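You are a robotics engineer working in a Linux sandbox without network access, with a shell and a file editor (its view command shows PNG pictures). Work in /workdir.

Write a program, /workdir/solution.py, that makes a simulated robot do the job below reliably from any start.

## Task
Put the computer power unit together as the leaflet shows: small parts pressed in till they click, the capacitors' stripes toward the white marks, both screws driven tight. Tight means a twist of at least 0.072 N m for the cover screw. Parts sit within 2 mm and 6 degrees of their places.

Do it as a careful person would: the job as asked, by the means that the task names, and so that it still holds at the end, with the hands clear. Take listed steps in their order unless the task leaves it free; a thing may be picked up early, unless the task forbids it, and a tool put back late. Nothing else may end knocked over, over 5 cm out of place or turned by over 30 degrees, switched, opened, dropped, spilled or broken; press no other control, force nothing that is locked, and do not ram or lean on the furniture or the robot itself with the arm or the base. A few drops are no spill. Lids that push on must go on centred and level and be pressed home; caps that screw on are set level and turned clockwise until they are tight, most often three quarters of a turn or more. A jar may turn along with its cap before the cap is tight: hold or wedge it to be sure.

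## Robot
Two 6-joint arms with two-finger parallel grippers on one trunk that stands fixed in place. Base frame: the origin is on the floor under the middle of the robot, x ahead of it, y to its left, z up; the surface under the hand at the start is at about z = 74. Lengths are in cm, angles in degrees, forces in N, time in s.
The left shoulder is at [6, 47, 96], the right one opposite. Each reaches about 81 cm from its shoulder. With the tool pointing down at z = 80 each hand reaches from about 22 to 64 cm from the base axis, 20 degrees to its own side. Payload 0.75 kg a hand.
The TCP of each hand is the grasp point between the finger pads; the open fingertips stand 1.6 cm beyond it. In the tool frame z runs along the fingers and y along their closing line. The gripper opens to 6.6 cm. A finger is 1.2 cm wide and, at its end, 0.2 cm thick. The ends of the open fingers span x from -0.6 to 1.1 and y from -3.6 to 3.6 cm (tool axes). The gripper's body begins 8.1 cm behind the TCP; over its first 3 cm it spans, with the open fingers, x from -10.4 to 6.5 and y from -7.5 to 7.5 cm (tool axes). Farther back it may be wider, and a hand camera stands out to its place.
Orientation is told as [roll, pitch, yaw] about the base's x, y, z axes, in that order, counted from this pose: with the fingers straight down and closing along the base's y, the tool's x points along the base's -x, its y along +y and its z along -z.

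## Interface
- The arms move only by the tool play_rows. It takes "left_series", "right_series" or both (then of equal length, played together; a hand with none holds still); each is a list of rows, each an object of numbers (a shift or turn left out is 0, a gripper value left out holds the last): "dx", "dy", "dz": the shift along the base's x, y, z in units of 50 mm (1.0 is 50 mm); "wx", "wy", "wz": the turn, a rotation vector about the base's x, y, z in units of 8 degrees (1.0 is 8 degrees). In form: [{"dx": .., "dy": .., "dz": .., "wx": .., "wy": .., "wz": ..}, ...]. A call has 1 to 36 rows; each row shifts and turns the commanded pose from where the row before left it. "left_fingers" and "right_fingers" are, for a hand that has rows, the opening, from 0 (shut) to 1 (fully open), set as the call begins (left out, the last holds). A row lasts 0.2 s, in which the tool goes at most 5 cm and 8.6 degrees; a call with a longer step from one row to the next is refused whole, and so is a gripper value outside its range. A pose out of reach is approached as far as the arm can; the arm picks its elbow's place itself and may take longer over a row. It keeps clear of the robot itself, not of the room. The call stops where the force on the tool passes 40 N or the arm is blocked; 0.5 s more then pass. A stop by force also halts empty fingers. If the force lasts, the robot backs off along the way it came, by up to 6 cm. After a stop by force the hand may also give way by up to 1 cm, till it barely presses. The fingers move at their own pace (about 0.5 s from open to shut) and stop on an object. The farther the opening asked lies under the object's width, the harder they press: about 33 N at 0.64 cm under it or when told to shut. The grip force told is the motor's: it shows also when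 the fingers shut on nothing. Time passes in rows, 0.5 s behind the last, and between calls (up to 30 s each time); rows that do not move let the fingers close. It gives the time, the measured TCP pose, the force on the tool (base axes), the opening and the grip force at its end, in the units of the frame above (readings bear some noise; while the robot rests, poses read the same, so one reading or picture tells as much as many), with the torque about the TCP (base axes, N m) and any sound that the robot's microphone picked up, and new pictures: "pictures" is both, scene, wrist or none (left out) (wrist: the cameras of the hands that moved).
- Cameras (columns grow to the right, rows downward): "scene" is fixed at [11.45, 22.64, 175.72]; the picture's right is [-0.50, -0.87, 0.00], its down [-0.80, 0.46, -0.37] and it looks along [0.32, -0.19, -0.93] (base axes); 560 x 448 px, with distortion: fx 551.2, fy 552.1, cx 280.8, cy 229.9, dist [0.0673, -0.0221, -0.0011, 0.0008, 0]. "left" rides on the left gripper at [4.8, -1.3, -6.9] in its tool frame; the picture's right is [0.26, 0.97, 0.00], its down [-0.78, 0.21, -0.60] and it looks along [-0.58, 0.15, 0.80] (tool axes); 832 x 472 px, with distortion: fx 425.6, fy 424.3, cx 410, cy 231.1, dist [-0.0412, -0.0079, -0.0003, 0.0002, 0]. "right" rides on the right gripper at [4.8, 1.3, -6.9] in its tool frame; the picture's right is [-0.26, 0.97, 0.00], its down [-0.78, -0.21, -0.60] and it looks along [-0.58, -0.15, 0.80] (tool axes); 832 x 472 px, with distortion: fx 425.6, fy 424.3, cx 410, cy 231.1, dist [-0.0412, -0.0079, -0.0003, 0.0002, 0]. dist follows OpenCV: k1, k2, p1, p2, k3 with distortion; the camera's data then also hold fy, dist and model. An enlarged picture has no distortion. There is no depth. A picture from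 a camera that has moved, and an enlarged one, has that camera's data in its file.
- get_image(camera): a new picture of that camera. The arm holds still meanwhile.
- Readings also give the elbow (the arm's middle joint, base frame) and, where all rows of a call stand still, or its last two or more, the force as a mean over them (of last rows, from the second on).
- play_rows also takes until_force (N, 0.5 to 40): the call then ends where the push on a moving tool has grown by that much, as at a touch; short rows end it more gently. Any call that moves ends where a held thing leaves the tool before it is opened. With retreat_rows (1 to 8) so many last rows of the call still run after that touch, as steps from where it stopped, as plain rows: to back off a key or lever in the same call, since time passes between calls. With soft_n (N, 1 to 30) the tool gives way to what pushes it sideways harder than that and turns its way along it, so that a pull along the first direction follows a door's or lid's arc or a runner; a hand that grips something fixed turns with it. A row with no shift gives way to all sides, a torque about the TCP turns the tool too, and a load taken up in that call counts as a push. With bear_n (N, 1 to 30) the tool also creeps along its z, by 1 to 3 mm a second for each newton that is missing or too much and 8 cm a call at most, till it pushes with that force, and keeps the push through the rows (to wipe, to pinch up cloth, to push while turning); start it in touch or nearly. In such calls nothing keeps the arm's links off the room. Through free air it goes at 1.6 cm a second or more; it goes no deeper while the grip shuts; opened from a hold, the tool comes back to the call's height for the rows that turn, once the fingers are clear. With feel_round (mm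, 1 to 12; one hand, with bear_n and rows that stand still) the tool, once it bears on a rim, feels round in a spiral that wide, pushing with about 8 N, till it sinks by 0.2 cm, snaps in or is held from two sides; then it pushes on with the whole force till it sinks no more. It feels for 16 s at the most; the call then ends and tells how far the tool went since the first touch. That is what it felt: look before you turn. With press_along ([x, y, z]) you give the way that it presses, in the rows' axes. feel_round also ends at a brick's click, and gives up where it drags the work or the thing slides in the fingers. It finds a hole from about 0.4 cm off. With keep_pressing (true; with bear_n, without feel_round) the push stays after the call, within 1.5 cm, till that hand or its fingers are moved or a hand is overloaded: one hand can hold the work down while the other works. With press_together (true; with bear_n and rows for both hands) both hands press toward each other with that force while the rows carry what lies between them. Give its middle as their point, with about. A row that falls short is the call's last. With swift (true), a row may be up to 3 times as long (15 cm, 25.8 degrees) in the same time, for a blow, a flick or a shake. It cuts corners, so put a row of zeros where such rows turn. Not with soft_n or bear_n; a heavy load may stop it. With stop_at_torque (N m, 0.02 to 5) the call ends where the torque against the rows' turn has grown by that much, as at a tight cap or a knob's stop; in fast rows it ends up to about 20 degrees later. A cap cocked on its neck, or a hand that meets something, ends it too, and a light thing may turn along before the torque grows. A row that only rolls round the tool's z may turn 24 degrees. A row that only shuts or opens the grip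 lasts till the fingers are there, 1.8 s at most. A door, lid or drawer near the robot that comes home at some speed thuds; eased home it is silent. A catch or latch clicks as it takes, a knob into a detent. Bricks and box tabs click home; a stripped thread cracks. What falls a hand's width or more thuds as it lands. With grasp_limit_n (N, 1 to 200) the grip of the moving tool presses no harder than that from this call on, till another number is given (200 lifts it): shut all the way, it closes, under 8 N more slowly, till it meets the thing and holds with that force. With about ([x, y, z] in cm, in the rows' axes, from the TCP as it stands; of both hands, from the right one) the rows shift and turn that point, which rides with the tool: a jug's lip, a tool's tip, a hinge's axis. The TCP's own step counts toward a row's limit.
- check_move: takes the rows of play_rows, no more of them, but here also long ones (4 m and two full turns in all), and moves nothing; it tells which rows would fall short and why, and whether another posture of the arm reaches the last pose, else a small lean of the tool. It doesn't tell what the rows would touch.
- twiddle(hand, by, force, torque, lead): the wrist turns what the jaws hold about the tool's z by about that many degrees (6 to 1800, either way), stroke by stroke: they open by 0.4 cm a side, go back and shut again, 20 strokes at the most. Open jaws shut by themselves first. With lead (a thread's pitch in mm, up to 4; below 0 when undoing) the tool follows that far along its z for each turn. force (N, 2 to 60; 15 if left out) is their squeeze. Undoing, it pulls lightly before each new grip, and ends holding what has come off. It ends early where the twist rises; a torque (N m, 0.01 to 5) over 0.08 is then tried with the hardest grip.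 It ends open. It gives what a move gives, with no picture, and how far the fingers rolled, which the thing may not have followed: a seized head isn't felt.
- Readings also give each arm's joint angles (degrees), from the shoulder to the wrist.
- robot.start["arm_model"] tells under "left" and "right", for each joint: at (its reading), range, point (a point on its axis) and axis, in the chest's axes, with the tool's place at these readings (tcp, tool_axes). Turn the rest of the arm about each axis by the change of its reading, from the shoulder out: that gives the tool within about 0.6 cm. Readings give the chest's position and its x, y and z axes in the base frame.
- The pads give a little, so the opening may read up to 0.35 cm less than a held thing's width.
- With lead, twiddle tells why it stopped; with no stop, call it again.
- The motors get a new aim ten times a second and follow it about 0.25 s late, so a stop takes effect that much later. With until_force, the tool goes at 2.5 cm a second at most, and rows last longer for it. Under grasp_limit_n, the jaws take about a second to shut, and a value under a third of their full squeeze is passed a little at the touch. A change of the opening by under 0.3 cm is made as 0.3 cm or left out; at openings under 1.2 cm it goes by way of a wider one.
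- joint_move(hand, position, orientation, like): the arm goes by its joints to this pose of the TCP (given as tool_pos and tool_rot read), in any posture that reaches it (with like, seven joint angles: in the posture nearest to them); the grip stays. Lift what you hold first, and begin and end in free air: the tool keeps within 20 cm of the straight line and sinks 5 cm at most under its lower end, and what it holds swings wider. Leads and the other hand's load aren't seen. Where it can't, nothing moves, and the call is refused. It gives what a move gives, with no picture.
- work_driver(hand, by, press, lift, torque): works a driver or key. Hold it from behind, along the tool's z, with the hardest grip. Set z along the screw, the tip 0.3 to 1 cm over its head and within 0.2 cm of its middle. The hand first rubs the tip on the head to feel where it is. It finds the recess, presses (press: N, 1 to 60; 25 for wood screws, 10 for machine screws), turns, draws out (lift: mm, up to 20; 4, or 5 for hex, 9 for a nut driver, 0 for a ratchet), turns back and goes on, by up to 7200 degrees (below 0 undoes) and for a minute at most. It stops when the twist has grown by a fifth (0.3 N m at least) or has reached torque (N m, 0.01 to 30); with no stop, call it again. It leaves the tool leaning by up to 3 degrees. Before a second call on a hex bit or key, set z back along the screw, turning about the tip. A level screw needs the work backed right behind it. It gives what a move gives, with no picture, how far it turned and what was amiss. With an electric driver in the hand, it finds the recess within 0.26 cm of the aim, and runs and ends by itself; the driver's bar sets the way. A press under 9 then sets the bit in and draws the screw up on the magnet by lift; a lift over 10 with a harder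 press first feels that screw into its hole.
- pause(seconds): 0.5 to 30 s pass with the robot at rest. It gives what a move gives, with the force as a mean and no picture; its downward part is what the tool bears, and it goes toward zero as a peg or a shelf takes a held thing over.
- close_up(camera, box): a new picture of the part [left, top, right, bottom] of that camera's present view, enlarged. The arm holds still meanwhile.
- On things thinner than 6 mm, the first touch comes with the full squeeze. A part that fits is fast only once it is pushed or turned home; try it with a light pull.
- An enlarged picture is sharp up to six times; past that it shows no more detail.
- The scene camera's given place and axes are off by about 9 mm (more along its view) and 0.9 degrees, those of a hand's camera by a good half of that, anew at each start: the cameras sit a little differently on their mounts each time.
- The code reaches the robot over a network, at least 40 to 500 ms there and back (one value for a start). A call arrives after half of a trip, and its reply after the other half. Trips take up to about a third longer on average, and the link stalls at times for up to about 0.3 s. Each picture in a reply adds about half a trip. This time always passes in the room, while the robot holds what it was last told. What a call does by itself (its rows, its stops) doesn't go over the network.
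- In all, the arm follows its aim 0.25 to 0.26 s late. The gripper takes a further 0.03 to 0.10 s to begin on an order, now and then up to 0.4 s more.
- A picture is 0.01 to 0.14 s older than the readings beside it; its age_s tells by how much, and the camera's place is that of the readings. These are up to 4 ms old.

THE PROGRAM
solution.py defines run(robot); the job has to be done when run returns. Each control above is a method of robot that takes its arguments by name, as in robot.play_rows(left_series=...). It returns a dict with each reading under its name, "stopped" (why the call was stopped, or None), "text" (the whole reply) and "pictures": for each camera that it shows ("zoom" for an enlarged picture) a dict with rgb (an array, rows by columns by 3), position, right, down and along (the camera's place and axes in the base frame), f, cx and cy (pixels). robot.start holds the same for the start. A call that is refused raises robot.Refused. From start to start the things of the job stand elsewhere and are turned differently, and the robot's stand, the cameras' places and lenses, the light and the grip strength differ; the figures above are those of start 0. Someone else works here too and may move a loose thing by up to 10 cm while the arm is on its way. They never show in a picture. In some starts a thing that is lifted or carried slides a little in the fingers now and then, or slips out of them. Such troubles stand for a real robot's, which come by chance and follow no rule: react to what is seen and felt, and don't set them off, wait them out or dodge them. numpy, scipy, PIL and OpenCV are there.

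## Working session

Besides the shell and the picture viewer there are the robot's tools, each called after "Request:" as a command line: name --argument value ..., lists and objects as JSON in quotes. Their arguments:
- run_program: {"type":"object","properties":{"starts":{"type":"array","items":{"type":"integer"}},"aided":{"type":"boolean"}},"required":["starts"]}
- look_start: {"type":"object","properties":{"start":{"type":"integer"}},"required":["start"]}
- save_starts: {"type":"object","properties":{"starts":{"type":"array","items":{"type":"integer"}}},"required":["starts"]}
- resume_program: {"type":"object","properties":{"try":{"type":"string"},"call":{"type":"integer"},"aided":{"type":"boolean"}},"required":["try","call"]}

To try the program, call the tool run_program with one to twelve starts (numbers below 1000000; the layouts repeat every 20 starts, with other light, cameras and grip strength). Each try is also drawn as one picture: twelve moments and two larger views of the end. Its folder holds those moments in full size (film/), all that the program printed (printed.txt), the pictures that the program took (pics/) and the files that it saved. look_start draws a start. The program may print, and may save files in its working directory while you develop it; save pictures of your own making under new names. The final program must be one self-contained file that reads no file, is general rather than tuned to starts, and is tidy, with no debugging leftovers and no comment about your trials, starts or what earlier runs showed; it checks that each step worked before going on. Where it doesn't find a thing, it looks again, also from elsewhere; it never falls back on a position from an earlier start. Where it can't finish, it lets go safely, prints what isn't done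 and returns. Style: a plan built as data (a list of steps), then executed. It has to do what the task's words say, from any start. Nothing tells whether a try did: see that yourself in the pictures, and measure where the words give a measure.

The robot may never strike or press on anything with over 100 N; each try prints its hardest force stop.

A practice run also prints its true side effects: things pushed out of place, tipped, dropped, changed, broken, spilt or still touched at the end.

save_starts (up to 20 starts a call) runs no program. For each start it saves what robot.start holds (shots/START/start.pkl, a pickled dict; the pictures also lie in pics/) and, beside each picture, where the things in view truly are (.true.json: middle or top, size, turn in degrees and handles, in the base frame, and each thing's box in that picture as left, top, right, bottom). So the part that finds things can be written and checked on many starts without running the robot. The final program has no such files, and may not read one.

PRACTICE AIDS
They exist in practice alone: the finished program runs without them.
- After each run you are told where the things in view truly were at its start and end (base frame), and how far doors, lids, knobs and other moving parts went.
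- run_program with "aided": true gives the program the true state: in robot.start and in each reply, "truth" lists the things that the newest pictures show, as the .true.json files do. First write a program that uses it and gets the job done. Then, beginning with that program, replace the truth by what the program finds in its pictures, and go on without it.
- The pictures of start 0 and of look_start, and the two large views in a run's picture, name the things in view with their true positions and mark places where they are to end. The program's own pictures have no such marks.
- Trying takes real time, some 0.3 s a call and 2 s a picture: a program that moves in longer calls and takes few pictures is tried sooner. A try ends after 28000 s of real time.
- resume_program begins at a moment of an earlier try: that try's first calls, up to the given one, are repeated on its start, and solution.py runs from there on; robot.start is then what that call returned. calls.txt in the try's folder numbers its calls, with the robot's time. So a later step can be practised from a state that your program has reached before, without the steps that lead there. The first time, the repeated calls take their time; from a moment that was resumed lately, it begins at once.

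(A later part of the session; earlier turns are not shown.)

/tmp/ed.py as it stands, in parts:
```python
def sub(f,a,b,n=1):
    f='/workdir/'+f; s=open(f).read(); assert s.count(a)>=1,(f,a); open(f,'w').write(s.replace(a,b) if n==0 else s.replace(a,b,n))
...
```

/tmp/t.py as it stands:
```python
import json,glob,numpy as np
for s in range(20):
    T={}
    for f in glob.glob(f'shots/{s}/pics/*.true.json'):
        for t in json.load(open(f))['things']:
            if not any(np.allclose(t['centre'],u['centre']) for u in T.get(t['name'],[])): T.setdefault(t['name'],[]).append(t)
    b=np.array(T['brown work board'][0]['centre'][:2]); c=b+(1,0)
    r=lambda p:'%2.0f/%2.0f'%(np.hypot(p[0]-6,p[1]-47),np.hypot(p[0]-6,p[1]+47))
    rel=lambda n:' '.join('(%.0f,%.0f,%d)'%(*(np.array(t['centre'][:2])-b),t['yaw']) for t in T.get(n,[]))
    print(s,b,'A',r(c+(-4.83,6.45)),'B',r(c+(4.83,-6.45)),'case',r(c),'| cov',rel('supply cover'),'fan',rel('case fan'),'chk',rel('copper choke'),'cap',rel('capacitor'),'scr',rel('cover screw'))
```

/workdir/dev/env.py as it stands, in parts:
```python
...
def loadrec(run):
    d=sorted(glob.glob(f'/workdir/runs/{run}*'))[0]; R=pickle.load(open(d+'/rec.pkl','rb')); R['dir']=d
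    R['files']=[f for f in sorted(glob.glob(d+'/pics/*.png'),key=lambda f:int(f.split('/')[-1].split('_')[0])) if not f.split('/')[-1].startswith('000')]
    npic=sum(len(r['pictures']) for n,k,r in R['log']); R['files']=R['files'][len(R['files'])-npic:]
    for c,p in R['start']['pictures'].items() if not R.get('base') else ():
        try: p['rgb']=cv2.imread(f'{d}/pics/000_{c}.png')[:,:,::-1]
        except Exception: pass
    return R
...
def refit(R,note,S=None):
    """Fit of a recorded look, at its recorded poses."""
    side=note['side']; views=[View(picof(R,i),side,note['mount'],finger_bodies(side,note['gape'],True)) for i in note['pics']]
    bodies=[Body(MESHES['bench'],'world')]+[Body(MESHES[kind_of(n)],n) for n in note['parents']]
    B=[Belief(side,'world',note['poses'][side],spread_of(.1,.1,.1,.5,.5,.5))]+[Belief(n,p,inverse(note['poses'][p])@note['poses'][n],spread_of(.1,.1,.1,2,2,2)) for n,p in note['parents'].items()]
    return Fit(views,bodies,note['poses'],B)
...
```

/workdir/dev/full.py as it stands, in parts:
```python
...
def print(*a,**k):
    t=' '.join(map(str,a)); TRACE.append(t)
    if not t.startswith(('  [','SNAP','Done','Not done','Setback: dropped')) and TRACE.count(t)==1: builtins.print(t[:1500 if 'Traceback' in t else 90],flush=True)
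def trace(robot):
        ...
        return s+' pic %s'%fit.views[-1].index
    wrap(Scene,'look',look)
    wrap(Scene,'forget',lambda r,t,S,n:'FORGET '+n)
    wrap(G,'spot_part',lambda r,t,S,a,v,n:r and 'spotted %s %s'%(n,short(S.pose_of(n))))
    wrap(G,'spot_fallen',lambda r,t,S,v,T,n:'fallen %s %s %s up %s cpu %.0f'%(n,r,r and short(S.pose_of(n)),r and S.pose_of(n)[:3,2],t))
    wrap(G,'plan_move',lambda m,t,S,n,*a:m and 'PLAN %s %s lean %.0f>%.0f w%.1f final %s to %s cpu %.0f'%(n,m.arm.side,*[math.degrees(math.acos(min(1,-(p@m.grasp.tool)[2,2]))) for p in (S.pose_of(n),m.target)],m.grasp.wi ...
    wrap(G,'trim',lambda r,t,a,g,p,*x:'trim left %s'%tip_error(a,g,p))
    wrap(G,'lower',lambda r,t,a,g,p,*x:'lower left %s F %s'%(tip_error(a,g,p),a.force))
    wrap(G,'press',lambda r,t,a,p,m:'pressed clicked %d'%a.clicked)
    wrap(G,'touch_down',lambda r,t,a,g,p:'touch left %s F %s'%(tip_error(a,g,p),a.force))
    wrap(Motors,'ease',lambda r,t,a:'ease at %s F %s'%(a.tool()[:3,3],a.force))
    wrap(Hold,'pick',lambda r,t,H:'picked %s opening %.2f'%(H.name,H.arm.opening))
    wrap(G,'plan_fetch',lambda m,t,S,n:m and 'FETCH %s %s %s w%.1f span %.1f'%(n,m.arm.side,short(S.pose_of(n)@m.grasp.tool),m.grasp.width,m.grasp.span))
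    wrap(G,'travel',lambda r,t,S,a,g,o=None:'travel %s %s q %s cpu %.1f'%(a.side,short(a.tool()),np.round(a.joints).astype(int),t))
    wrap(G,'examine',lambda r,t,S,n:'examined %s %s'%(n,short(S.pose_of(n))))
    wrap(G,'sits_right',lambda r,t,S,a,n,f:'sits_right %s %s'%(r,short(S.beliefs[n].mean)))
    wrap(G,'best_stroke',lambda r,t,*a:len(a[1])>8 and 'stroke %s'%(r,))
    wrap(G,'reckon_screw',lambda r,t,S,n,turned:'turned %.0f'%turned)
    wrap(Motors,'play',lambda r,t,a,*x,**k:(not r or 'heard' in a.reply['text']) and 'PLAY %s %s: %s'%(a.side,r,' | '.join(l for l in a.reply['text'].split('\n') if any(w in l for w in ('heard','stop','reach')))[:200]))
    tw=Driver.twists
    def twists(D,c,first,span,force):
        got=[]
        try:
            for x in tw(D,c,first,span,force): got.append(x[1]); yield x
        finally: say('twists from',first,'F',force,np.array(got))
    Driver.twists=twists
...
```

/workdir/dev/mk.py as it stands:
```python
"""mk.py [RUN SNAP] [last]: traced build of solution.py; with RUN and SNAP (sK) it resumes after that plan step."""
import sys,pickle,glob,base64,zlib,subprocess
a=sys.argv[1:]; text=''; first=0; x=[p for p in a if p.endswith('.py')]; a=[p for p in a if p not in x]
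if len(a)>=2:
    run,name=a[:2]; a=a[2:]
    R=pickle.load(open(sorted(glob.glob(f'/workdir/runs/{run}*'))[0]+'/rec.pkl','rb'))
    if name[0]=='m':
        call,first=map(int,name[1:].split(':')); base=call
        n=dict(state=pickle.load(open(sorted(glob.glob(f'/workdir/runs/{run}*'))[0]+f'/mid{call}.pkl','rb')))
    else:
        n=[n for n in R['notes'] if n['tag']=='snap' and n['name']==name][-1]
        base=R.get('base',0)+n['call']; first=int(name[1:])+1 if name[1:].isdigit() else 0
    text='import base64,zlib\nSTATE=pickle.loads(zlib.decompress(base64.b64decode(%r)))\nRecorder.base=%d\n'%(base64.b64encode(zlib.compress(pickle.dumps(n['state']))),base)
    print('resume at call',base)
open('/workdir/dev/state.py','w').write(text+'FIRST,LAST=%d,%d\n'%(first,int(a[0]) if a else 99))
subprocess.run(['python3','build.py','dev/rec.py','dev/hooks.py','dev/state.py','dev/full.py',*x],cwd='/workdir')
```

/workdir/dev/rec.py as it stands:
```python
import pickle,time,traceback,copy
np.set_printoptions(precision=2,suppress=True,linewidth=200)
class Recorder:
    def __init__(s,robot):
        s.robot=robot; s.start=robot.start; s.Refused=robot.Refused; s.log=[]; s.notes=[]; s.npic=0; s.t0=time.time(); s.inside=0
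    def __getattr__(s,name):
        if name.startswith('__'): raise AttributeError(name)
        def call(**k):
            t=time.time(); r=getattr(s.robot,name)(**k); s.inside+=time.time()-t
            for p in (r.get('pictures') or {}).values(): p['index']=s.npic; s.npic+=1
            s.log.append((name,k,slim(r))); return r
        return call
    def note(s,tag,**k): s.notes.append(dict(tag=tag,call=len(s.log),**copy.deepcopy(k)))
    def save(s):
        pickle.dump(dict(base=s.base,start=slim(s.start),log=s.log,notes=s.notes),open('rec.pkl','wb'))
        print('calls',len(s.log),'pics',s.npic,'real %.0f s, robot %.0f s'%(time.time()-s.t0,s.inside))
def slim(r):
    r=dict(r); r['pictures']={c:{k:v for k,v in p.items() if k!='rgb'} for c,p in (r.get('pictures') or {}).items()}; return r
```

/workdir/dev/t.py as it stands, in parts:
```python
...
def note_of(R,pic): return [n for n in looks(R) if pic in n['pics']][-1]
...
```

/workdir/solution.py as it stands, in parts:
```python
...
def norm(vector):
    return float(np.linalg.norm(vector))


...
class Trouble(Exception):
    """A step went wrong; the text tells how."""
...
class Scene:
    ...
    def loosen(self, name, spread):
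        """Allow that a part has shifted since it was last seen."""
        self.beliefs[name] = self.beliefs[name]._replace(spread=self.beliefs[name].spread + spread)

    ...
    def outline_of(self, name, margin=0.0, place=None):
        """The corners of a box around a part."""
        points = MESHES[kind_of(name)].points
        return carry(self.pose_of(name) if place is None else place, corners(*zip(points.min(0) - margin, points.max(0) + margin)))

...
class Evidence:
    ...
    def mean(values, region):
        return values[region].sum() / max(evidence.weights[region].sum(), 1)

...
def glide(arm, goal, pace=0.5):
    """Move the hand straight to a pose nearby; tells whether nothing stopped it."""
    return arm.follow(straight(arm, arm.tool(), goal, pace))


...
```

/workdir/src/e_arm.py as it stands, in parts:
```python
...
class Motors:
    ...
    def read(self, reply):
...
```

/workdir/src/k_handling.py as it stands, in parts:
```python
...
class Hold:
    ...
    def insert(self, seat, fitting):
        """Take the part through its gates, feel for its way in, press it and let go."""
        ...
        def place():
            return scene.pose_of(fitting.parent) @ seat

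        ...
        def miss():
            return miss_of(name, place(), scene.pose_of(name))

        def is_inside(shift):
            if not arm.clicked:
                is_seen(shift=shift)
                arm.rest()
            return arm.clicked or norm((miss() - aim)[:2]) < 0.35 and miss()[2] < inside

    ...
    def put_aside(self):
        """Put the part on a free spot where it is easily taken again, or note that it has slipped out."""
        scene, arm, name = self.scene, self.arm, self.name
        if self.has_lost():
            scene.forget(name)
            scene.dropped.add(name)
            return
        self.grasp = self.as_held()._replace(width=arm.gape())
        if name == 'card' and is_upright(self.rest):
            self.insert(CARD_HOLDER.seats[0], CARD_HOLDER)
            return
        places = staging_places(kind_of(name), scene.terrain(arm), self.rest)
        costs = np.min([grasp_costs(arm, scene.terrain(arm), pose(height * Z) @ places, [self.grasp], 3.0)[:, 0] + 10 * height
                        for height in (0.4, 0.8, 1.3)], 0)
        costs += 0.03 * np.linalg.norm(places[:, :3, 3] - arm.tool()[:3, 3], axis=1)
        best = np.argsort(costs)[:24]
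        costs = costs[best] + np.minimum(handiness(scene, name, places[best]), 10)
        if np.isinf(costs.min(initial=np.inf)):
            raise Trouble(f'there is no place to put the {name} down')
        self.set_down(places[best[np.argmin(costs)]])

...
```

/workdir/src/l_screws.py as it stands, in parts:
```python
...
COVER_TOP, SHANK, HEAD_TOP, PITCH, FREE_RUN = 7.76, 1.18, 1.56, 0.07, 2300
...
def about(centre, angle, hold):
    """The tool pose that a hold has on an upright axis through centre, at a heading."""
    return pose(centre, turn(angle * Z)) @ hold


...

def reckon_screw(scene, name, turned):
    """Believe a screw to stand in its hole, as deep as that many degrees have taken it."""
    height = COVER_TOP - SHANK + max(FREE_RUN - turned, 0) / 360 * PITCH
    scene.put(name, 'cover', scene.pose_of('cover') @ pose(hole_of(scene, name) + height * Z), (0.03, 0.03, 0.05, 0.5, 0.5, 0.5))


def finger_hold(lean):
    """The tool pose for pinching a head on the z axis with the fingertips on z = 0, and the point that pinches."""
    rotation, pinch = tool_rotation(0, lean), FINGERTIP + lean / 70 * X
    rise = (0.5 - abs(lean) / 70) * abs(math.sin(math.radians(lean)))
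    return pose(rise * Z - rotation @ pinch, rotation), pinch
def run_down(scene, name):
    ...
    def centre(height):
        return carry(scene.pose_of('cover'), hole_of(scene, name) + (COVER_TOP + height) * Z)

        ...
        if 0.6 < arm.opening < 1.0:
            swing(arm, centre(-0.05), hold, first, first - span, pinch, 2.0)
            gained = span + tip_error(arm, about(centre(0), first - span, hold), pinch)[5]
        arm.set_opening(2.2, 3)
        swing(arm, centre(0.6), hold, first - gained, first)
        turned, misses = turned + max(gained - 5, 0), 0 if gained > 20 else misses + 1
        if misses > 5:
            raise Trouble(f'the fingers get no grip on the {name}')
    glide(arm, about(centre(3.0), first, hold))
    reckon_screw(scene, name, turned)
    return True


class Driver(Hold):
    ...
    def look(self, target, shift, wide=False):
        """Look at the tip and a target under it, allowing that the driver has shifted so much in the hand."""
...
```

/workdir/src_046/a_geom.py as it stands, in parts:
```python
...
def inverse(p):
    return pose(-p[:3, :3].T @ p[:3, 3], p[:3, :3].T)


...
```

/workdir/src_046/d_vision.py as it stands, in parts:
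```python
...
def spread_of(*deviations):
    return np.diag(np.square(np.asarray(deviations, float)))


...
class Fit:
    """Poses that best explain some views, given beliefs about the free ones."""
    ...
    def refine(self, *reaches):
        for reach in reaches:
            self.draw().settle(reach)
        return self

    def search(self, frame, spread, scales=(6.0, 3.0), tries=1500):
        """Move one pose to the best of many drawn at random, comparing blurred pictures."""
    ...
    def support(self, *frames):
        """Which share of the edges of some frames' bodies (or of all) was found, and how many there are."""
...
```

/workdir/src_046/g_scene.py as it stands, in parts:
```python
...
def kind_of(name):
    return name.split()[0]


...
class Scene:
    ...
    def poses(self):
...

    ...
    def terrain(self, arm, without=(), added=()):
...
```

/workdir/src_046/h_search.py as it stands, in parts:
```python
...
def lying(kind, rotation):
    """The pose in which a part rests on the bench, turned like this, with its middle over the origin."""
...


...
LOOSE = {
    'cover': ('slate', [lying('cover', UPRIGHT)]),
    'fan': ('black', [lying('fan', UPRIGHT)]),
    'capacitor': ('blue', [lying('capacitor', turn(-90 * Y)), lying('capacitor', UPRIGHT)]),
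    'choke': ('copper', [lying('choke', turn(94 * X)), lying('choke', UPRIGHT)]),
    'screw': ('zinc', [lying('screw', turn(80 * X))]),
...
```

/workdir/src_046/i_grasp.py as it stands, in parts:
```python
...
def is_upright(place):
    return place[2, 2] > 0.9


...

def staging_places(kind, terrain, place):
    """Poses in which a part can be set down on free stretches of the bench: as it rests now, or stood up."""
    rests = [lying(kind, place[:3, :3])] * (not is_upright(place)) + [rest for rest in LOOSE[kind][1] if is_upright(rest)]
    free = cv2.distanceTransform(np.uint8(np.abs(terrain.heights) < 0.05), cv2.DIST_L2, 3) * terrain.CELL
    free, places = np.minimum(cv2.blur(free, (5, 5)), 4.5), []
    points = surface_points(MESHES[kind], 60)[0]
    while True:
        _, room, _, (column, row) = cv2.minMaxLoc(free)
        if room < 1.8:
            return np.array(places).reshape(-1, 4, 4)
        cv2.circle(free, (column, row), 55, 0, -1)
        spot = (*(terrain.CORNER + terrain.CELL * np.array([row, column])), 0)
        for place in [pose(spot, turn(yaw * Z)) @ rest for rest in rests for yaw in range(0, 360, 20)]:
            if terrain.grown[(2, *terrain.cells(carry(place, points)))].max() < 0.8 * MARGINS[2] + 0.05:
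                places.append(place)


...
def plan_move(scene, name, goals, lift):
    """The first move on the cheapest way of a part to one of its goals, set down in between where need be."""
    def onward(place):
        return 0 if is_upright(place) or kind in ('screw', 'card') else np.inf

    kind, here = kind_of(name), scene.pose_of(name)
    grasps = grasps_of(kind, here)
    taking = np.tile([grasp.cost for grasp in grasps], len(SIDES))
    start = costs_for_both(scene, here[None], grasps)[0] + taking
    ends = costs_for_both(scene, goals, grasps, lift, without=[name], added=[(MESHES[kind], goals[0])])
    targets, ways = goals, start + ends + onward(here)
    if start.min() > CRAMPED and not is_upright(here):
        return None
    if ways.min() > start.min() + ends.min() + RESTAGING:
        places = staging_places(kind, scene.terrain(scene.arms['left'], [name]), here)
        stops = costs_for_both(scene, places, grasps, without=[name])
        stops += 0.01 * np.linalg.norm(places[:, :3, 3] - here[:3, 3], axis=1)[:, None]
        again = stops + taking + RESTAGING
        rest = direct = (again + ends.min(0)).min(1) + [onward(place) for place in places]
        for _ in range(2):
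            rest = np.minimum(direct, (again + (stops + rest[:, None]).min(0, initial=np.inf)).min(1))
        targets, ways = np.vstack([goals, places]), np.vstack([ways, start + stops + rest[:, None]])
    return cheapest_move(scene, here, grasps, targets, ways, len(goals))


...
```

```bash
cd /workdir && cat > dev/sink.py <<'EOF'
exec(open('/workdir/dev/t.py').read())
import re
for run in sys.argv[1:]:
    R=loadrec(run); L=open(R['dir']+'/trace.txt').read().split('\n'); seqs=[]
    for a,b in zip(L,L[1:]):
        m=re.search(r'turned (\d+)$',a); p=re.search(r'look .* pic (\d+)',b)
        if m and p and a.split()[0]!=b.split()[0] and int(b.split()[0][1:])-int(a.split()[0][1:])<3:
            if m[1]=='0': seqs.append([])
            seqs[-1].append((int(m[1]),int(p[1])))
    for k,seq in enumerate(seqs):
        out=[]
        for t,pic in [seq[0],seq[1],seq[len(seq)//2],seq[-2],seq[-1]]:
            try: n=note_of(R,pic)
            except IndexError: continue
            name='screw %d'%(k+1); f=refit(R,n)
            f=Fit(f.views,f.bodies,f.poses,[b._replace(spread=spread_of(.03,.03,.25,.5,.5,.5)) if b.frame==name else b._replace(spread=spread_of(.02,.02,.02,.1,.1,.1)) if b.frame!=n['side'] else b for b in f.beliefs]).refine(12,8,5,4)
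            z=(inverse(f.poses['cover'])@f.poses[name])[2,3]-(COVER_TOP-SHANK)
            out.append('%4d:%.2f(%.2f)'%(t,z,f.support(name)[0]))
        print(run,k+1,' '.join(out),flush=True)
EOF
export OMP_NUM_THREADS=1 OPENBLAS_NUM_THREADS=1; grep -n "^Belief" src/*.py; timeout 500 python3 dev/sink.py 046_start56 046_start58 046_start59 046_start60 046_start61 046_start62 046_start63 046_start64 046_start65; cat /tmp/mid.log
```

```text
src/d_vision.py:8:Belief = namedtuple('Belief', 'frame parent mean spread')
046_start56 1    0:0.44(0.85)  145:0.45(0.83) 1306:0.16(0.88) 2464:0.04(0.89) 2608:0.03(0.86)
046_start56 2    0:0.37(0.77)  165:0.41(0.83) 1317:0.16(0.86) 2468:0.00(0.75) 2632:-0.02(0.75)
046_start58 1    0:0.39(0.74)  165:0.47(0.87) 1320:0.20(0.87) 2475:0.12(0.84) 2640:-0.03(0.79)
046_start58 2    0:0.40(0.77)  105:0.36(0.85) 1367:0.08(0.85) 2521:0.01(0.82) 2626:0.01(0.83)
046_start59 1    0:0.40(0.80)  165:0.43(0.84) 1318:0.17(0.86) 2470:0.01(0.82) 2635:0.01(0.81)
046_start59 2    0:0.42(0.86)  165:0.37(0.75) 1320:0.13(0.84) 2474:-0.01(0.88) 2636:-0.01(0.87)
046_start60 1    0:0.38(0.78)  165:0.48(0.84) 1317:0.17(0.80) 2469:0.13(0.81) 2633:-0.01(0.78)
046_start60 2    0:0.46(0.75)  105:0.42(0.77) 1367:0.13(0.83) 2522:0.05(0.81) 2626:0.05(0.76)
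046_start61 1    0:0.37(0.84)  165:0.46(0.85) 1319:0.21(0.87) 2472:0.04(0.87) 2636:0.03(0.87)
046_start61 2    0:0.39(0.83)  165:0.40(0.88) 1484:0.11(0.89) 2472:0.02(0.84) 2636:0.02(0.84)
046_start62 1    0:0.38(0.84)  165:0.36(0.89) 1319:0.11(0.86) 2472:-0.00(0.76) 2636:0.02(0.75)
046_start62 2    0:0.39(0.80)  165:0.40(0.83) 1318:0.20(0.84) 2470:0.04(0.83) 2636:0.04(0.84)
046_start63 1    0:0.45(0.87)  145:0.32(0.83) 1304:0.12(0.85) 2461:0.03(0.89) 2605:0.03(0.89)
046_start63 2    0:0.43(0.81)  165:0.49(0.88) 1317:0.18(0.89) 2468:0.05(0.85) 2633:0.05(0.85)
046_start64 1    0:0.47(0.80)  105:0.38(0.81) 1366:0.14(0.86) 2522:-0.01(0.82) 2627:-0.01(0.81)
046_start64 2    0:0.43(0.77)  165:0.30(0.79) 1318:0.19(0.86) 2471:0.05(0.79) 2635:0.04(0.80)
046_start65 1    0:0.39(0.79)   85:0.45(0.87) 1359:0.06(0.87) 2547:0.00(0.85) 2632:0.00(0.86)
046_start65 2    0:0.40(0.81)  165:0.40(0.86) 1321:0.18(0.87) 2475:-0.02(0.85) 2639:-0.01(0.85)
Setback: the screw 1 does not sit right.
saved 1008 None
```

```bash
cd /workdir && cat > /tmp/e3.py <<'EOF'
import sys; sys.path.insert(0,'dev')
from ed import *
L='src/l_screws.py'; K='src/k_handling.py'
sub(L,'''    glide(arm, about(centre(3.0), first, hold))
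    reckon_screw(scene, name, turned)
    return True
''','''    reckon_screw(scene, name, turned)
    scene.loosen(name, spread_of(0, 0, 0.25, 0, 0, 0))
    scene.look(arm, scene.outline_of(name, 1.0), False)
    proud = scene.beliefs[name].mean[2, 3] - (COVER_TOP - SHANK)
    glide(arm, about(centre(3.0), first, hold))
    reckon_screw(scene, name, turned)
    if proud > 0.24:
        raise Trouble(f'the {name} has not gone down')
    return True
''')
sub(K,"norm((miss() - aim)[:2]) < 0.35 and","norm((miss() - aim)[:2]) < max(fitting.play, 0.35) and")
EOF
python3 /tmp/e3.py; sed -i "s/wrap(G,'press',lambda r,t,a,p,m:'pressed clicked %d'%a.clicked)/wrap(G,'press',lambda r,t,a,p,m,s=None:'pressed %s clicked %d'%(s,a.clicked))/; s/wrap(G,'reckon_screw',lambda r,t,S,n,turned:'turned %.0f'%turned)/wrap(G,'reckon_screw',lambda r,t,S,n,turned:'turned %.0f'%turned)/" dev/full.py; python3 dev/mk.py 046_start66 m1008:12 12; python3 -m pyflakes solution.py 2>/dev/null | head; python3 -c "import ast;ast.parse(open('solution.py').read())"
```

```text
resume at call 1008
```

Request:
resume_program --try "046_start66" --call 1008

```text
start 66: the program ran to its end; ended at 2360 s after 171 calls; force stops 0; side effects: none; picture: runs/048_start66/film.png
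truly, at the start (base frame, cm): supply board middle [43.5, 17.6, 78.6], turned -90.0 degrees; case fan middle [47.5, 34.8, 79.2], turned -138.0 degrees; supply cover middle [42.5, -19.0, 79.8], turned -90.0 degrees; ceramic fuse middle [26.0, 17.5, 76.3], turned -90.0 degrees; copper choke middle [31.9, 32.5, 75.8], turned -83.0 degrees; control card middle [26.0, 27.0, 77.8], turned -90.0 degrees; capacitor middle [43.6, 10.5, 76.3], turned -108.0 degrees; capacitor middle [50.6, -2.2, 76.3], turned -45.0 degrees; cover screw middle [26.0, -16.5, 75.5], turned -104.0 degrees; cover screw middle [29.7, 10.5, 75.5], turned -167.0 degrees; steel supply case middle [38.5, 0.4, 79.3], turned -90.0 degrees; cross screwdriver middle [28.8, -30.9, 85.4], turned -115.0 degrees; brown work board middle [37.5, 0.5, 78.3], turned -90.0 degrees; power unit leaflet middle [64.9, -9.3, 87.3], turned -91.0 degrees
truly, at the end (base frame, cm): supply board middle [38.6, 1.2, 78.3], turned -90.0 degrees; case fan middle [36.3, -5.5, 79.4], turned -90.0 degrees; supply cover middle [38.5, 0.5, 80.5], turned -90.0 degrees; ceramic fuse middle [33.3, 2.5, 77.4], turned -90.0 degrees; copper choke middle [38.0, 4.2, 78.1], turned -91.0 degrees; control card middle [35.2, 0.3, 78.8], turned -90.0 degrees; capacitor middle [42.9, 3.8, 78.3], turned -86.0 degrees; cover screw middle [26.0, -16.5, 75.5], turned -104.0 degrees; cover screw middle [43.3, -5.9, 83.3], turned 10.0 degrees; cross screwdriver middle [28.9, -30.9, 85.4], turned -115.0 degrees
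calls 171 pics 19 real 732 s, robot 726 s
```

```bash
cd /workdir && cat > /tmp/e4.py <<'EOF'
import sys; sys.path.insert(0,'dev')
from ed import *
I='src/i_grasp.py'; K='src/k_handling.py'
sub(I,'''def staging_places(kind, terrain, place):
    """Poses in which a part can be set down on free stretches of the bench: as it rests now, or stood up."""
    rests = [lying(kind, place[:3, :3])] * (not is_upright(place)) + [rest for rest in LOOSE[kind][1] if is_upright(rest)]
''','''def steady_rests(kind, place):
    """The ways in which a part stays as it is set down: as it lies at a place, or stood up."""
    return [lying(kind, place[:3, :3])] * (not is_upright(place)) + [rest for rest in LOOSE[kind][1] if is_upright(rest)]


def staging_places(kind, terrain, rests):
    """Poses in which a part can be set down on free stretches of the bench."""
''')
sub(I,"staging_places(kind, scene.terrain(scene.arms['left'], [name]), here)","staging_places(kind, scene.terrain(scene.arms['left'], [name]), steady_rests(kind, here))")
sub(K,"staging_places(kind_of(name), scene.terrain(arm), self.rest)","staging_places(kind_of(name), scene.terrain(arm), steady_rests(kind_of(name), self.rest) or [np.eye(4)])")
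EOF
python3 /tmp/e4.py; grep -n "^LOOSE" -A14 src/h_search.py | cut -c1-200; tail -5 runs/048_start66/trace.txt | cut -c1-150; python3 dev/mk.py; rm -rf src_049; cp -r src src_049
```

```text
14:LOOSE = {
15-    'cover': ('slate', [lying('cover', UPRIGHT)]),
16-    'fan': ('black', [lying('fan', UPRIGHT)]),
17-    'capacitor': ('blue', [lying('capacitor', turn(-90 * Y)), lying('capacitor', UPRIGHT)]),
18-    'choke': ('copper', [lying('choke', turn(94 * X)), lying('choke', UPRIGHT)]),
19-    'screw': ('zinc', [lying('screw', turn(80 * X))]),
20-    'board': ('ochre', [lying('board', UPRIGHT)]),
21-    'fuse': ('ivory', [lying('fuse', UPRIGHT)]),
22-    'card': ('green', [lying('card', turn(-90 * Y))]),
23-}
24-TONE_WIDTHS = {'brown': (0.4, 0.1, 0.04), 'copper': (0.45, 0.35, 0.16), 'blue': (0.45, 0.25, 0.09),
25-               'orange': (0.6, 0.3, 0.12), 'ochre': (0.6, 0.35, 0.15), 'black': (0.5, 0.11, 0.04), 'slate': (0.55, 0.11, 0.04)}
26-Sighting = namedtuple('Sighting', 'match area support edges belief')
27-
28-
  [1176 t2348] look rz reg 0.81/493 pic 18
  [1177 t2351] turned 2701
SNAP s12 call 1177
Done: run the first screw down.
calls 171 pics 19 real 732 s, robot 726 s
```

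Request:
run_program --starts '[68,69,70,71,72,73,74,75,76,77,78,79]'

```text
start 68: the program ran to its end; ended at 2960 s after 1477 calls; force stops 0; side effects: none; picture: runs/049_start68/film.png
truly, at the start (base frame, cm): supply board middle [53.5, 17.6, 78.6], turned -90.0 degrees; case fan middle [59.5, 25.3, 79.2], turned -94.0 degrees; supply cover middle [52.6, -28.7, 79.8], turned -8.0 degrees; ceramic fuse middle [36.0, 17.5, 76.3], turned -90.0 degrees; copper choke middle [34.1, -1.3, 75.8], turned -50.0 degrees; control card middle [36.0, 27.0, 77.8], turned -90.0 degrees; capacitor middle [48.5, 37.0, 76.3], turned 141.0 degrees; capacitor middle [38.0, -6.0, 76.3], turned 120.0 degrees; cover screw middle [37.3, -2.7, 75.5], turned 144.0 degrees; cover screw middle [40.3, 11.5, 75.5], turned -148.0 degrees; cross screwdriver middle [38.8, -30.9, 85.4], turned -114.0 degrees; steel supply case middle [48.5, 0.4, 79.3], turned -90.0 degrees; brown work board middle [47.5, 0.5, 78.3], turned -90.0 degrees
truly, at the end (base frame, cm): supply cover middle [48.6, 0.5, 80.5], turned -90.0 degrees; cross screwdriver middle [38.7, -30.6, 85.4], turned -91.0 degrees
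calls 1477 pics 326 real 4408 s, robot 4054 s

start 69: the program ran to its end; ended at 3021 s after 1709 calls; force stops 1, the hardest at 41 N; side effects: none; picture: runs/049_start69/film.png
truly, at the start (base frame, cm): supply board middle [53.5, 17.6, 78.6], turned -90.0 degrees; case fan middle [51.4, 34.7, 79.2], turned -159.0 degrees; supply cover middle [54.4, -25.4, 79.8], turned -90.0 degrees; ceramic fuse middle [36.0, 17.5, 76.3], turned -90.0 degrees; copper choke middle [43.3, 29.9, 75.8], turned 142.0 degrees; control card middle [36.0, 27.0, 77.8], turned -90.0 degrees; capacitor middle [34.0, 34.7, 76.3], turned 161.0 degrees; capacitor middle [44.3, 21.7, 76.3], turned -12.0 degrees; cover screw middle [41.6, -27.0, 75.5], turned -56.0 degrees; cover screw middle [34.8, -3.8, 75.5], turned -161.0 degrees; cross screwdriver middle [38.8, -30.9, 85.4], turned -114.0 degrees; steel supply case middle [48.5, 0.4, 79.3], turned -90.0 degrees; brown work board middle [47.5, 0.5, 78.3], turned -90.0 degrees
truly, at the end (base frame, cm): supply board middle [48.5, 1.3, 78.3], turned -90.0 degrees; case fan middle [46.2, -5.5, 79.4], turned -90.0 degrees; supply cover middle [48.4, 0.6, 80.5], turned 90.0 degrees; cover screw middle [53.2, -5.9, 83.3], turned 30.0 degrees; cover screw middle [43.6, 6.9, 83.3], turned 115.0 degrees; cross screwdriver middle [38.8, -30.9, 85.4], turned -110.0 degrees
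Setback: the capacitor 1 is not where it was.
Setback: the capacitor 1 has not clicked.
Setback: the fingers did not close on the screw 2.
calls 1709 pics 379 real 4665 s, robot 4221 s

start 70: the program ran to its end; ended at 2877 s after 1513 calls; force stops 0; side effects: none; picture: runs/049_start70/film.png
truly, at the start (base frame, cm): supply board middle [48.5, 22.6, 78.6], turned -90.0 degrees; case fan middle [33.2, 38.1, 79.2], turned 67.0 degrees; supply cover middle [47.5, -14.0, 79.8], turned -90.0 degrees; ceramic fuse middle [31.0, 22.5, 76.3], turned -90.0 degrees; copper choke middle [55.7, 33.3, 75.8], turned 145.0 degrees; control card middle [31.0, 32.0, 77.8], turned -90.0 degrees; capacitor middle [33.4, -4.5, 76.3], turned -128.0 degrees; capacitor middle [55.2, -0.6, 76.3], turned -39.0 degrees; cover screw middle [32.0, 10.7, 75.5], turned 115.0 degrees; cover screw middle [37.7, -9.8, 75.5], turned -28.0 degrees; cross screwdriver middle [33.8, -25.9, 85.4], turned -115.0 degrees; steel supply case middle [43.5, 5.4, 79.3], turned -90.0 degrees; brown work board middle [42.5, 5.5, 78.3], turned -90.0 degrees; power unit leaflet middle [72.3, 3.2, 87.3], turned -91.0 degrees
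truly, at the end (base frame, cm): supply cover middle [43.5, 5.5, 80.5], turned -90.0 degrees; cover screw middle [48.3, -0.9, 83.3], turned 162.0 degrees; cover screw middle [38.8, 11.9, 83.3], turned -63.0 degrees; cross screwdriver middle [33.7, -25.7, 85.4], turned -95.0 degrees
calls 1513 pics 331 real 4516 s, robot 4100 s

start 71: the program ran to its end; ended at 2156 s after 1447 calls; force stops 3, the hardest at 47 N; side effects: none; picture: runs/049_start71/film.png
truly, at the start (base frame, cm): supply board middle [43.5, 27.6, 78.6], turned -90.0 degrees; case fan middle [52.0, 39.8, 79.2], turned 3.0 degrees; supply cover middle [42.5, -9.0, 79.8], turned -90.0 degrees; ceramic fuse middle [26.0, 27.5, 76.3], turned -90.0 degrees; copper choke middle [41.5, 44.1, 75.8], turned -170.0 degrees; control card middle [26.0, 37.0, 77.8], turned -90.0 degrees; capacitor middle [26.4, 42.1, 76.3], turned 83.0 degrees; capacitor middle [46.7, 46.3, 76.3], turned -99.0 degrees; cover screw middle [29.2, 16.6, 75.5], turned 60.0 degrees; cover screw middle [35.5, -18.4, 75.5], turned 143.0 degrees; steel supply case middle [38.5, 10.4, 79.3], turned -90.0 degrees; brown work board middle [37.5, 10.5, 78.3], turned -90.0 degrees; cross screwdriver middle [28.8, -20.9, 85.4], turned -115.0 degrees; power unit leaflet middle [67.1, 13.3, 87.3], turned -85.0 degrees
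truly, at the end (base frame, cm): supply board middle [37.8, 10.7, 79.2], turned -89.0 degrees; case fan middle [52.0, 39.8, 79.2], turned 3.0 degrees; supply cover middle [42.5, -9.0, 79.8], turned -90.0 degrees; ceramic fuse middle [32.4, 12.0, 78.9], turned -89.0 degrees; copper choke middle [37.1, 13.7, 79.2], turned 91.0 degrees; control card middle [26.0, 37.0, 78.0], turned -90.0 degrees; capacitor middle [26.4, 42.1, 76.3], turned 83.0 degrees; capacitor middle [46.7, 46.3, 76.3], turned -99.0 degrees; cover screw middle [28.9, 26.9, 75.5], turned -59.0 degrees; cover screw middle [35.5, -18.4, 75.5], turned 143.0 degrees; cross screwdriver middle [28.9, -20.9, 85.4], turned -115.0 degrees; replacement battery middle [46.5, -63.5, 74.9], turned 2.0 degrees
Setback: the card has not clicked.
Setback: the card does not come up.
Setback: the left hand was stopped short of its goal.
Setback: the card does not go in.
Could not press in the control card: the card does not go in.
calls 1447 pics 296 real 3204 s, robot 2886 s

start 72: the program ran to its end; ended at 1827 s after 1148 calls; force stops 1, the hardest at 40 N; side effects: none; picture: runs/049_start72/film.png
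truly, at the start (base frame, cm): supply board middle [53.5, 17.6, 78.6], turned -90.0 degrees; case fan middle [52.7, 37.8, 79.2], turned 86.0 degrees; supply cover middle [52.5, -19.0, 79.8], turned -90.0 degrees; ceramic fuse middle [36.0, 17.5, 76.3], turned -90.0 degrees; copper choke middle [38.0, 6.5, 75.8], turned 85.0 degrees; control card middle [36.0, 27.0, 77.8], turned -90.0 degrees; capacitor middle [44.2, 34.4, 76.3], turned 72.0 degrees; capacitor middle [35.5, 1.0, 76.3], turned 13.0 degrees; cover screw middle [35.4, -24.0, 75.5], turned -102.0 degrees; cross screwdriver middle [38.8, -30.9, 85.4], turned -115.0 degrees; steel supply case middle [48.5, 0.4, 79.3], turned -90.0 degrees; brown work board middle [47.5, 0.5, 78.3], turned -90.0 degrees
truly, at the end (base frame, cm): supply board middle [47.9, 1.0, 78.7], turned -98.0 degrees; case fan middle [54.0, 36.9, 79.2], turned 86.0 degrees; supply cover middle [53.4, -19.9, 79.8], turned -90.0 degrees; ceramic fuse middle [39.5, 10.6, 75.5], turned 66.0 degrees; copper choke middle [39.1, 5.8, 75.8], turned 84.0 degrees; control card middle [37.2, 26.2, 77.8], turned -90.0 degrees; capacitor middle [45.5, 33.7, 76.3], turned 72.0 degrees; capacitor middle [36.2, 0.2, 76.3], turned 13.0 degrees; cover screw middle [36.3, -24.8, 75.5], turned -103.0 degrees; cross screwdriver middle [39.6, -31.9, 85.4], turned -116.0 degrees
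Setback: the fuse has slid in the fingers.
Setback: the fuse does not go in.
Setback: the fuse is not where it was.
Setback: the fuse is not to be found.
Could not press in the fuse: the fuse is not to be found.
calls 1148 pics 309 real 2427 s, robot 1986 s

start 73: the program ran to its end; ended at 2723 s after 1478 calls; force stops 1, the hardest at 49 N; side effects: none; picture: runs/049_start73/film.png
truly, at the start (base frame, cm): supply board middle [43.5, 17.6, 78.6], turned -90.0 degrees; case fan middle [34.4, 36.6, 79.2], turned 103.0 degrees; supply cover middle [42.5, -19.0, 79.8], turned -90.0 degrees; ceramic fuse middle [26.0, 17.5, 76.3], turned -90.0 degrees; copper choke middle [41.2, 35.5, 75.8], turned -150.0 degrees; control card middle [26.0, 27.0, 77.8], turned -90.0 degrees; capacitor middle [37.9, 31.2, 76.3], turned -62.0 degrees; capacitor middle [25.8, 2.9, 76.3], turned -95.0 degrees; steel supply case middle [38.5, 0.4, 79.3], turned -90.0 degrees; brown work board middle [37.5, 0.5, 78.3], turned -90.0 degrees; cross screwdriver middle [28.8, -30.9, 85.4], turned -115.0 degrees; power unit leaflet middle [68.6, 1.3, 87.3], turned -96.0 degrees
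truly, at the end (base frame, cm): supply cover middle [38.6, 0.5, 80.5], turned -90.0 degrees; cover screw middle [43.3, -5.9, 83.3], turned 52.0 degrees; cross screwdriver middle [28.8, -31.0, 85.4], turned -117.0 degrees
Setback: the left hand was stopped short of its goal.
calls 1478 pics 324 real 4334 s, robot 3881 s

start 74: the program ran to its end; ended at 3184 s after 1597 calls; force stops 0; side effects: none; picture: runs/049_start74/film.png
truly, at the start (base frame, cm): supply board middle [38.5, 22.6, 78.6], turned -90.0 degrees; case fan middle [35.0, 43.4, 79.2], turned -110.0 degrees; supply cover middle [37.6, -22.3, 79.8], turned 70.0 degrees; ceramic fuse middle [21.0, 22.5, 76.3], turned -90.0 degrees; copper choke middle [30.8, 33.1, 75.8], turned -151.0 degrees; control card middle [21.0, 32.0, 77.8], turned -90.0 degrees; capacitor middle [23.2, 11.6, 76.3], turned 134.0 degrees; capacitor middle [22.7, 6.8, 76.3], turned 139.0 degrees; cover screw middle [44.0, 4.8, 75.5], turned -98.0 degrees; cover screw middle [21.3, -1.5, 75.5], turned -158.0 degrees; steel supply case middle [33.5, 5.4, 79.3], turned -90.0 degrees; brown work board middle [32.5, 5.5, 78.3], turned -90.0 degrees; cross screwdriver middle [23.8, -25.9, 85.4], turned -114.0 degrees; power unit leaflet middle [61.2, 6.4, 87.3], turned -86.0 degrees
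truly, at the end (base frame, cm): case fan middle [31.3, -0.4, 79.4], turned -91.0 degrees; supply cover middle [33.6, 5.4, 80.5], turned -90.0 degrees; cross screwdriver middle [23.7, -25.8, 85.4], turned -120.0 degrees; replacement battery middle [41.5, -68.5, 74.9], turned 2.0 degrees
Setback: the fingers did not close on the screw 2.
Setback: the capacitor 2 does not come up.
Setback: the driver does not find the recess.
calls 1597 pics 383 real 4629 s, robot 4124 s

start 75: the program ran to its end; ended at 2756 s after 1549 calls; force stops 0; side effects: none; picture: runs/049_start75/film.png
truly, at the start (base frame, cm): supply board middle [48.5, 17.6, 78.6], turned -90.0 degrees; case fan middle [55.8, 32.0, 79.2], turned -9.0 degrees; supply cover middle [43.4, -17.6, 79.8], turned 83.0 degrees; ceramic fuse middle [31.0, 17.5, 76.3], turned -90.0 degrees; copper choke middle [36.5, 22.4, 76.1], turned 108.0 degrees; control card middle [31.0, 27.0, 77.8], turned -90.0 degrees; capacitor middle [42.8, 29.7, 76.3], turned 163.0 degrees; capacitor middle [53.6, 1.5, 76.3], turned 153.0 degrees; cover screw middle [29.3, 20.7, 75.5], turned -61.0 degrees; cover screw middle [29.8, -13.8, 75.5], turned -153.0 degrees; steel supply case middle [43.5, 0.4, 79.3], turned -90.0 degrees; cross screwdriver middle [33.8, -30.9, 85.4], turned -114.0 degrees; brown work board middle [42.5, 0.5, 78.3], turned -90.0 degrees
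truly, at the end (base frame, cm): supply cover middle [43.5, 0.5, 80.5], turned 90.0 degrees; cover screw middle [38.7, 6.9, 83.3], turned 97.0 degrees; cover screw middle [48.3, -5.9, 83.3], turned -7.0 degrees; cross screwdriver middle [33.7, -30.6, 85.4], turned -92.0 degrees
calls 1549 pics 319 real 4296 s, robot 3992 s

start 76: the program ran to its end; ended at 3063 s after 1622 calls; force stops 0; side effects: none; picture: runs/049_start76/film.png
truly, at the start (base frame, cm): supply board middle [43.5, 22.6, 78.6], turned -90.0 degrees; case fan middle [50.7, 33.7, 79.2], turned -164.0 degrees; supply cover middle [42.5, -21.8, 79.8], turned -118.0 degrees; ceramic fuse middle [26.0, 22.5, 76.3], turned -90.0 degrees; copper choke middle [34.4, 29.4, 75.8], turned -91.0 degrees; control card middle [26.0, 32.0, 77.8], turned -90.0 degrees; capacitor middle [26.2, -10.4, 76.3], turned 51.0 degrees; capacitor middle [31.6, 34.7, 76.3], turned 85.0 degrees; cover screw middle [28.0, -15.6, 75.5], turned -163.0 degrees; cover screw middle [27.9, -3.0, 75.5], turned -163.0 degrees; cross screwdriver middle [28.8, -25.9, 85.4], turned -115.0 degrees; steel supply case middle [38.5, 5.4, 79.3], turned -90.0 degrees; brown work board middle [37.5, 5.5, 78.3], turned -90.0 degrees; power unit leaflet middle [68.0, 7.4, 87.3], turned -86.0 degrees
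truly, at the end (base frame, cm): case fan middle [36.3, -0.5, 79.4], turned -90.0 degrees; supply cover middle [38.5, 5.4, 80.5], turned 90.0 degrees; cover screw middle [33.7, 11.8, 83.3], turned -119.0 degrees; cover screw middle [43.3, -1.0, 83.3], turned 8.0 degrees; cross screwdriver middle [28.5, -25.6, 85.4], turned -80.0 degrees
calls 1622 pics 344 real 4901 s, robot 4471 s

start 77: the program ran to its end; ended at 1578 s after 931 calls; force stops 1, the hardest at 40 N; side effects: none; picture: runs/049_start77/film.png
truly, at the start (base frame, cm): supply board middle [53.5, 17.6, 78.6], turned -90.0 degrees; case fan middle [60.7, 34.7, 79.2], turned 128.0 degrees; supply cover middle [52.5, -19.0, 79.8], turned -90.0 degrees; ceramic fuse middle [36.0, 17.5, 76.3], turned -90.0 degrees; copper choke middle [44.1, 30.1, 75.8], turned 158.0 degrees; control card middle [36.0, 27.0, 77.8], turned -90.0 degrees; capacitor middle [60.2, 8.2, 76.3], turned 35.0 degrees; capacitor middle [52.1, 32.6, 76.3], turned -31.0 degrees; cover screw middle [34.9, -21.4, 75.5], turned -108.0 degrees; cover screw middle [45.4, -28.8, 75.5], turned -36.0 degrees; cross screwdriver middle [38.8, -30.9, 85.4], turned -115.0 degrees; steel supply case middle [48.5, 0.4, 79.3], turned -90.0 degrees; brown work board middle [47.5, 0.5, 78.3], turned -90.0 degrees
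truly, at the end (base frame, cm): supply board middle [48.4, 1.2, 78.3], turned -89.0 degrees; case fan middle [46.2, -5.6, 79.4], turned -90.0 degrees; supply cover middle [52.5, -19.0, 79.8], turned -90.0 degrees; ceramic fuse middle [43.1, 2.4, 77.4], turned -89.0 degrees; copper choke middle [47.7, 4.1, 78.1], turned 90.0 degrees; control card middle [45.0, 0.2, 78.8], turned -90.0 degrees; capacitor middle [52.6, 3.9, 78.3], turned -91.0 degrees; capacitor middle [52.7, 0.4, 78.3], turned -87.0 degrees; cover screw middle [34.9, -21.4, 75.5], turned -108.0 degrees; cross screwdriver middle [38.8, -30.9, 85.4], turned -115.0 degrees
Setback: the fuse has not clicked.
Setback: the fan does not sit right.
Setback: no hand can take the fan.
Could not slide in the fan: no hand can take the fan.
calls 931 pics 240 real 2147 s, robot 1859 s

start 78: the program ran to its end; ended at 3541 s after 1646 calls; force stops 1, the hardest at 52 N; side effects: none; picture: runs/049_start78/film.png
truly, at the start (base frame, cm): supply board middle [53.5, 17.6, 78.6], turned -90.0 degrees; case fan middle [37.6, 32.1, 79.2], turned 94.0 degrees; supply cover middle [52.5, -19.0, 79.8], turned -90.0 degrees; ceramic fuse middle [36.0, 17.5, 76.3], turned -90.0 degrees; copper choke middle [51.8, 33.6, 75.8], turned -117.0 degrees; control card middle [36.0, 27.0, 77.8], turned -90.0 degrees; capacitor middle [35.9, -1.5, 76.3], turned 162.0 degrees; capacitor middle [40.4, 11.2, 76.3], turned 118.0 degrees; cover screw middle [43.1, -11.5, 75.5], turned -23.0 degrees; cover screw middle [41.4, -21.3, 75.5], turned -11.0 degrees; cross screwdriver middle [38.8, -30.9, 85.4], turned -115.0 degrees; steel supply case middle [48.5, 0.4, 79.3], turned -90.0 degrees;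 brown work board middle [47.5, 0.5, 78.3], turned -90.0 degrees
truly, at the end (base frame, cm): case fan middle [46.4, -5.6, 79.4], turned -90.0 degrees; supply cover middle [48.5, 0.4, 80.5], turned -90.0 degrees; cross screwdriver middle [38.7, -30.8, 85.4], turned -88.0 degrees
Setback: the left hand was stopped on its way.
calls 1646 pics 340 real 5163 s, robot 4817 s

start 79: the program ran to its end; ended at 3020 s after 1437 calls; force stops 0; side effects: none; picture: runs/049_start79/film.png
truly, at the start (base frame, cm): supply board middle [48.5, 17.6, 78.6], turned -90.0 degrees; case fan middle [50.3, 28.2, 79.2], turned -172.0 degrees; supply cover middle [47.2, -22.5, 79.8], turned 115.0 degrees; ceramic fuse middle [31.0, 17.5, 76.3], turned -90.0 degrees; copper choke middle [30.7, 8.3, 75.8], turned 53.0 degrees; control card middle [31.0, 27.0, 77.8], turned -90.0 degrees; capacitor middle [43.0, 36.1, 76.3], turned -68.0 degrees; capacitor middle [38.3, 32.5, 76.3], turned 40.0 degrees; cover screw middle [41.6, 10.9, 75.5], turned -123.0 degrees; cover screw middle [29.6, -21.5, 75.5], turned -139.0 degrees; steel supply case middle [43.5, 0.4, 79.3], turned -90.0 degrees; cross screwdriver middle [33.8, -30.9, 85.4], turned -115.0 degrees; brown work board middle [42.5, 0.5, 78.3], turned -90.0 degrees
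truly, at the end (base frame, cm): case fan middle [41.4, -5.4, 79.4], turned -90.0 degrees; supply cover middle [43.5, 0.5, 80.5], turned 90.0 degrees; cover screw middle [48.3, -5.9, 83.3], turned -128.0 degrees; cross screwdriver middle [33.8, -30.7, 85.4], turned -109.0 degrees
calls 1437 pics 323 real 4629 s, robot 4259 s
```

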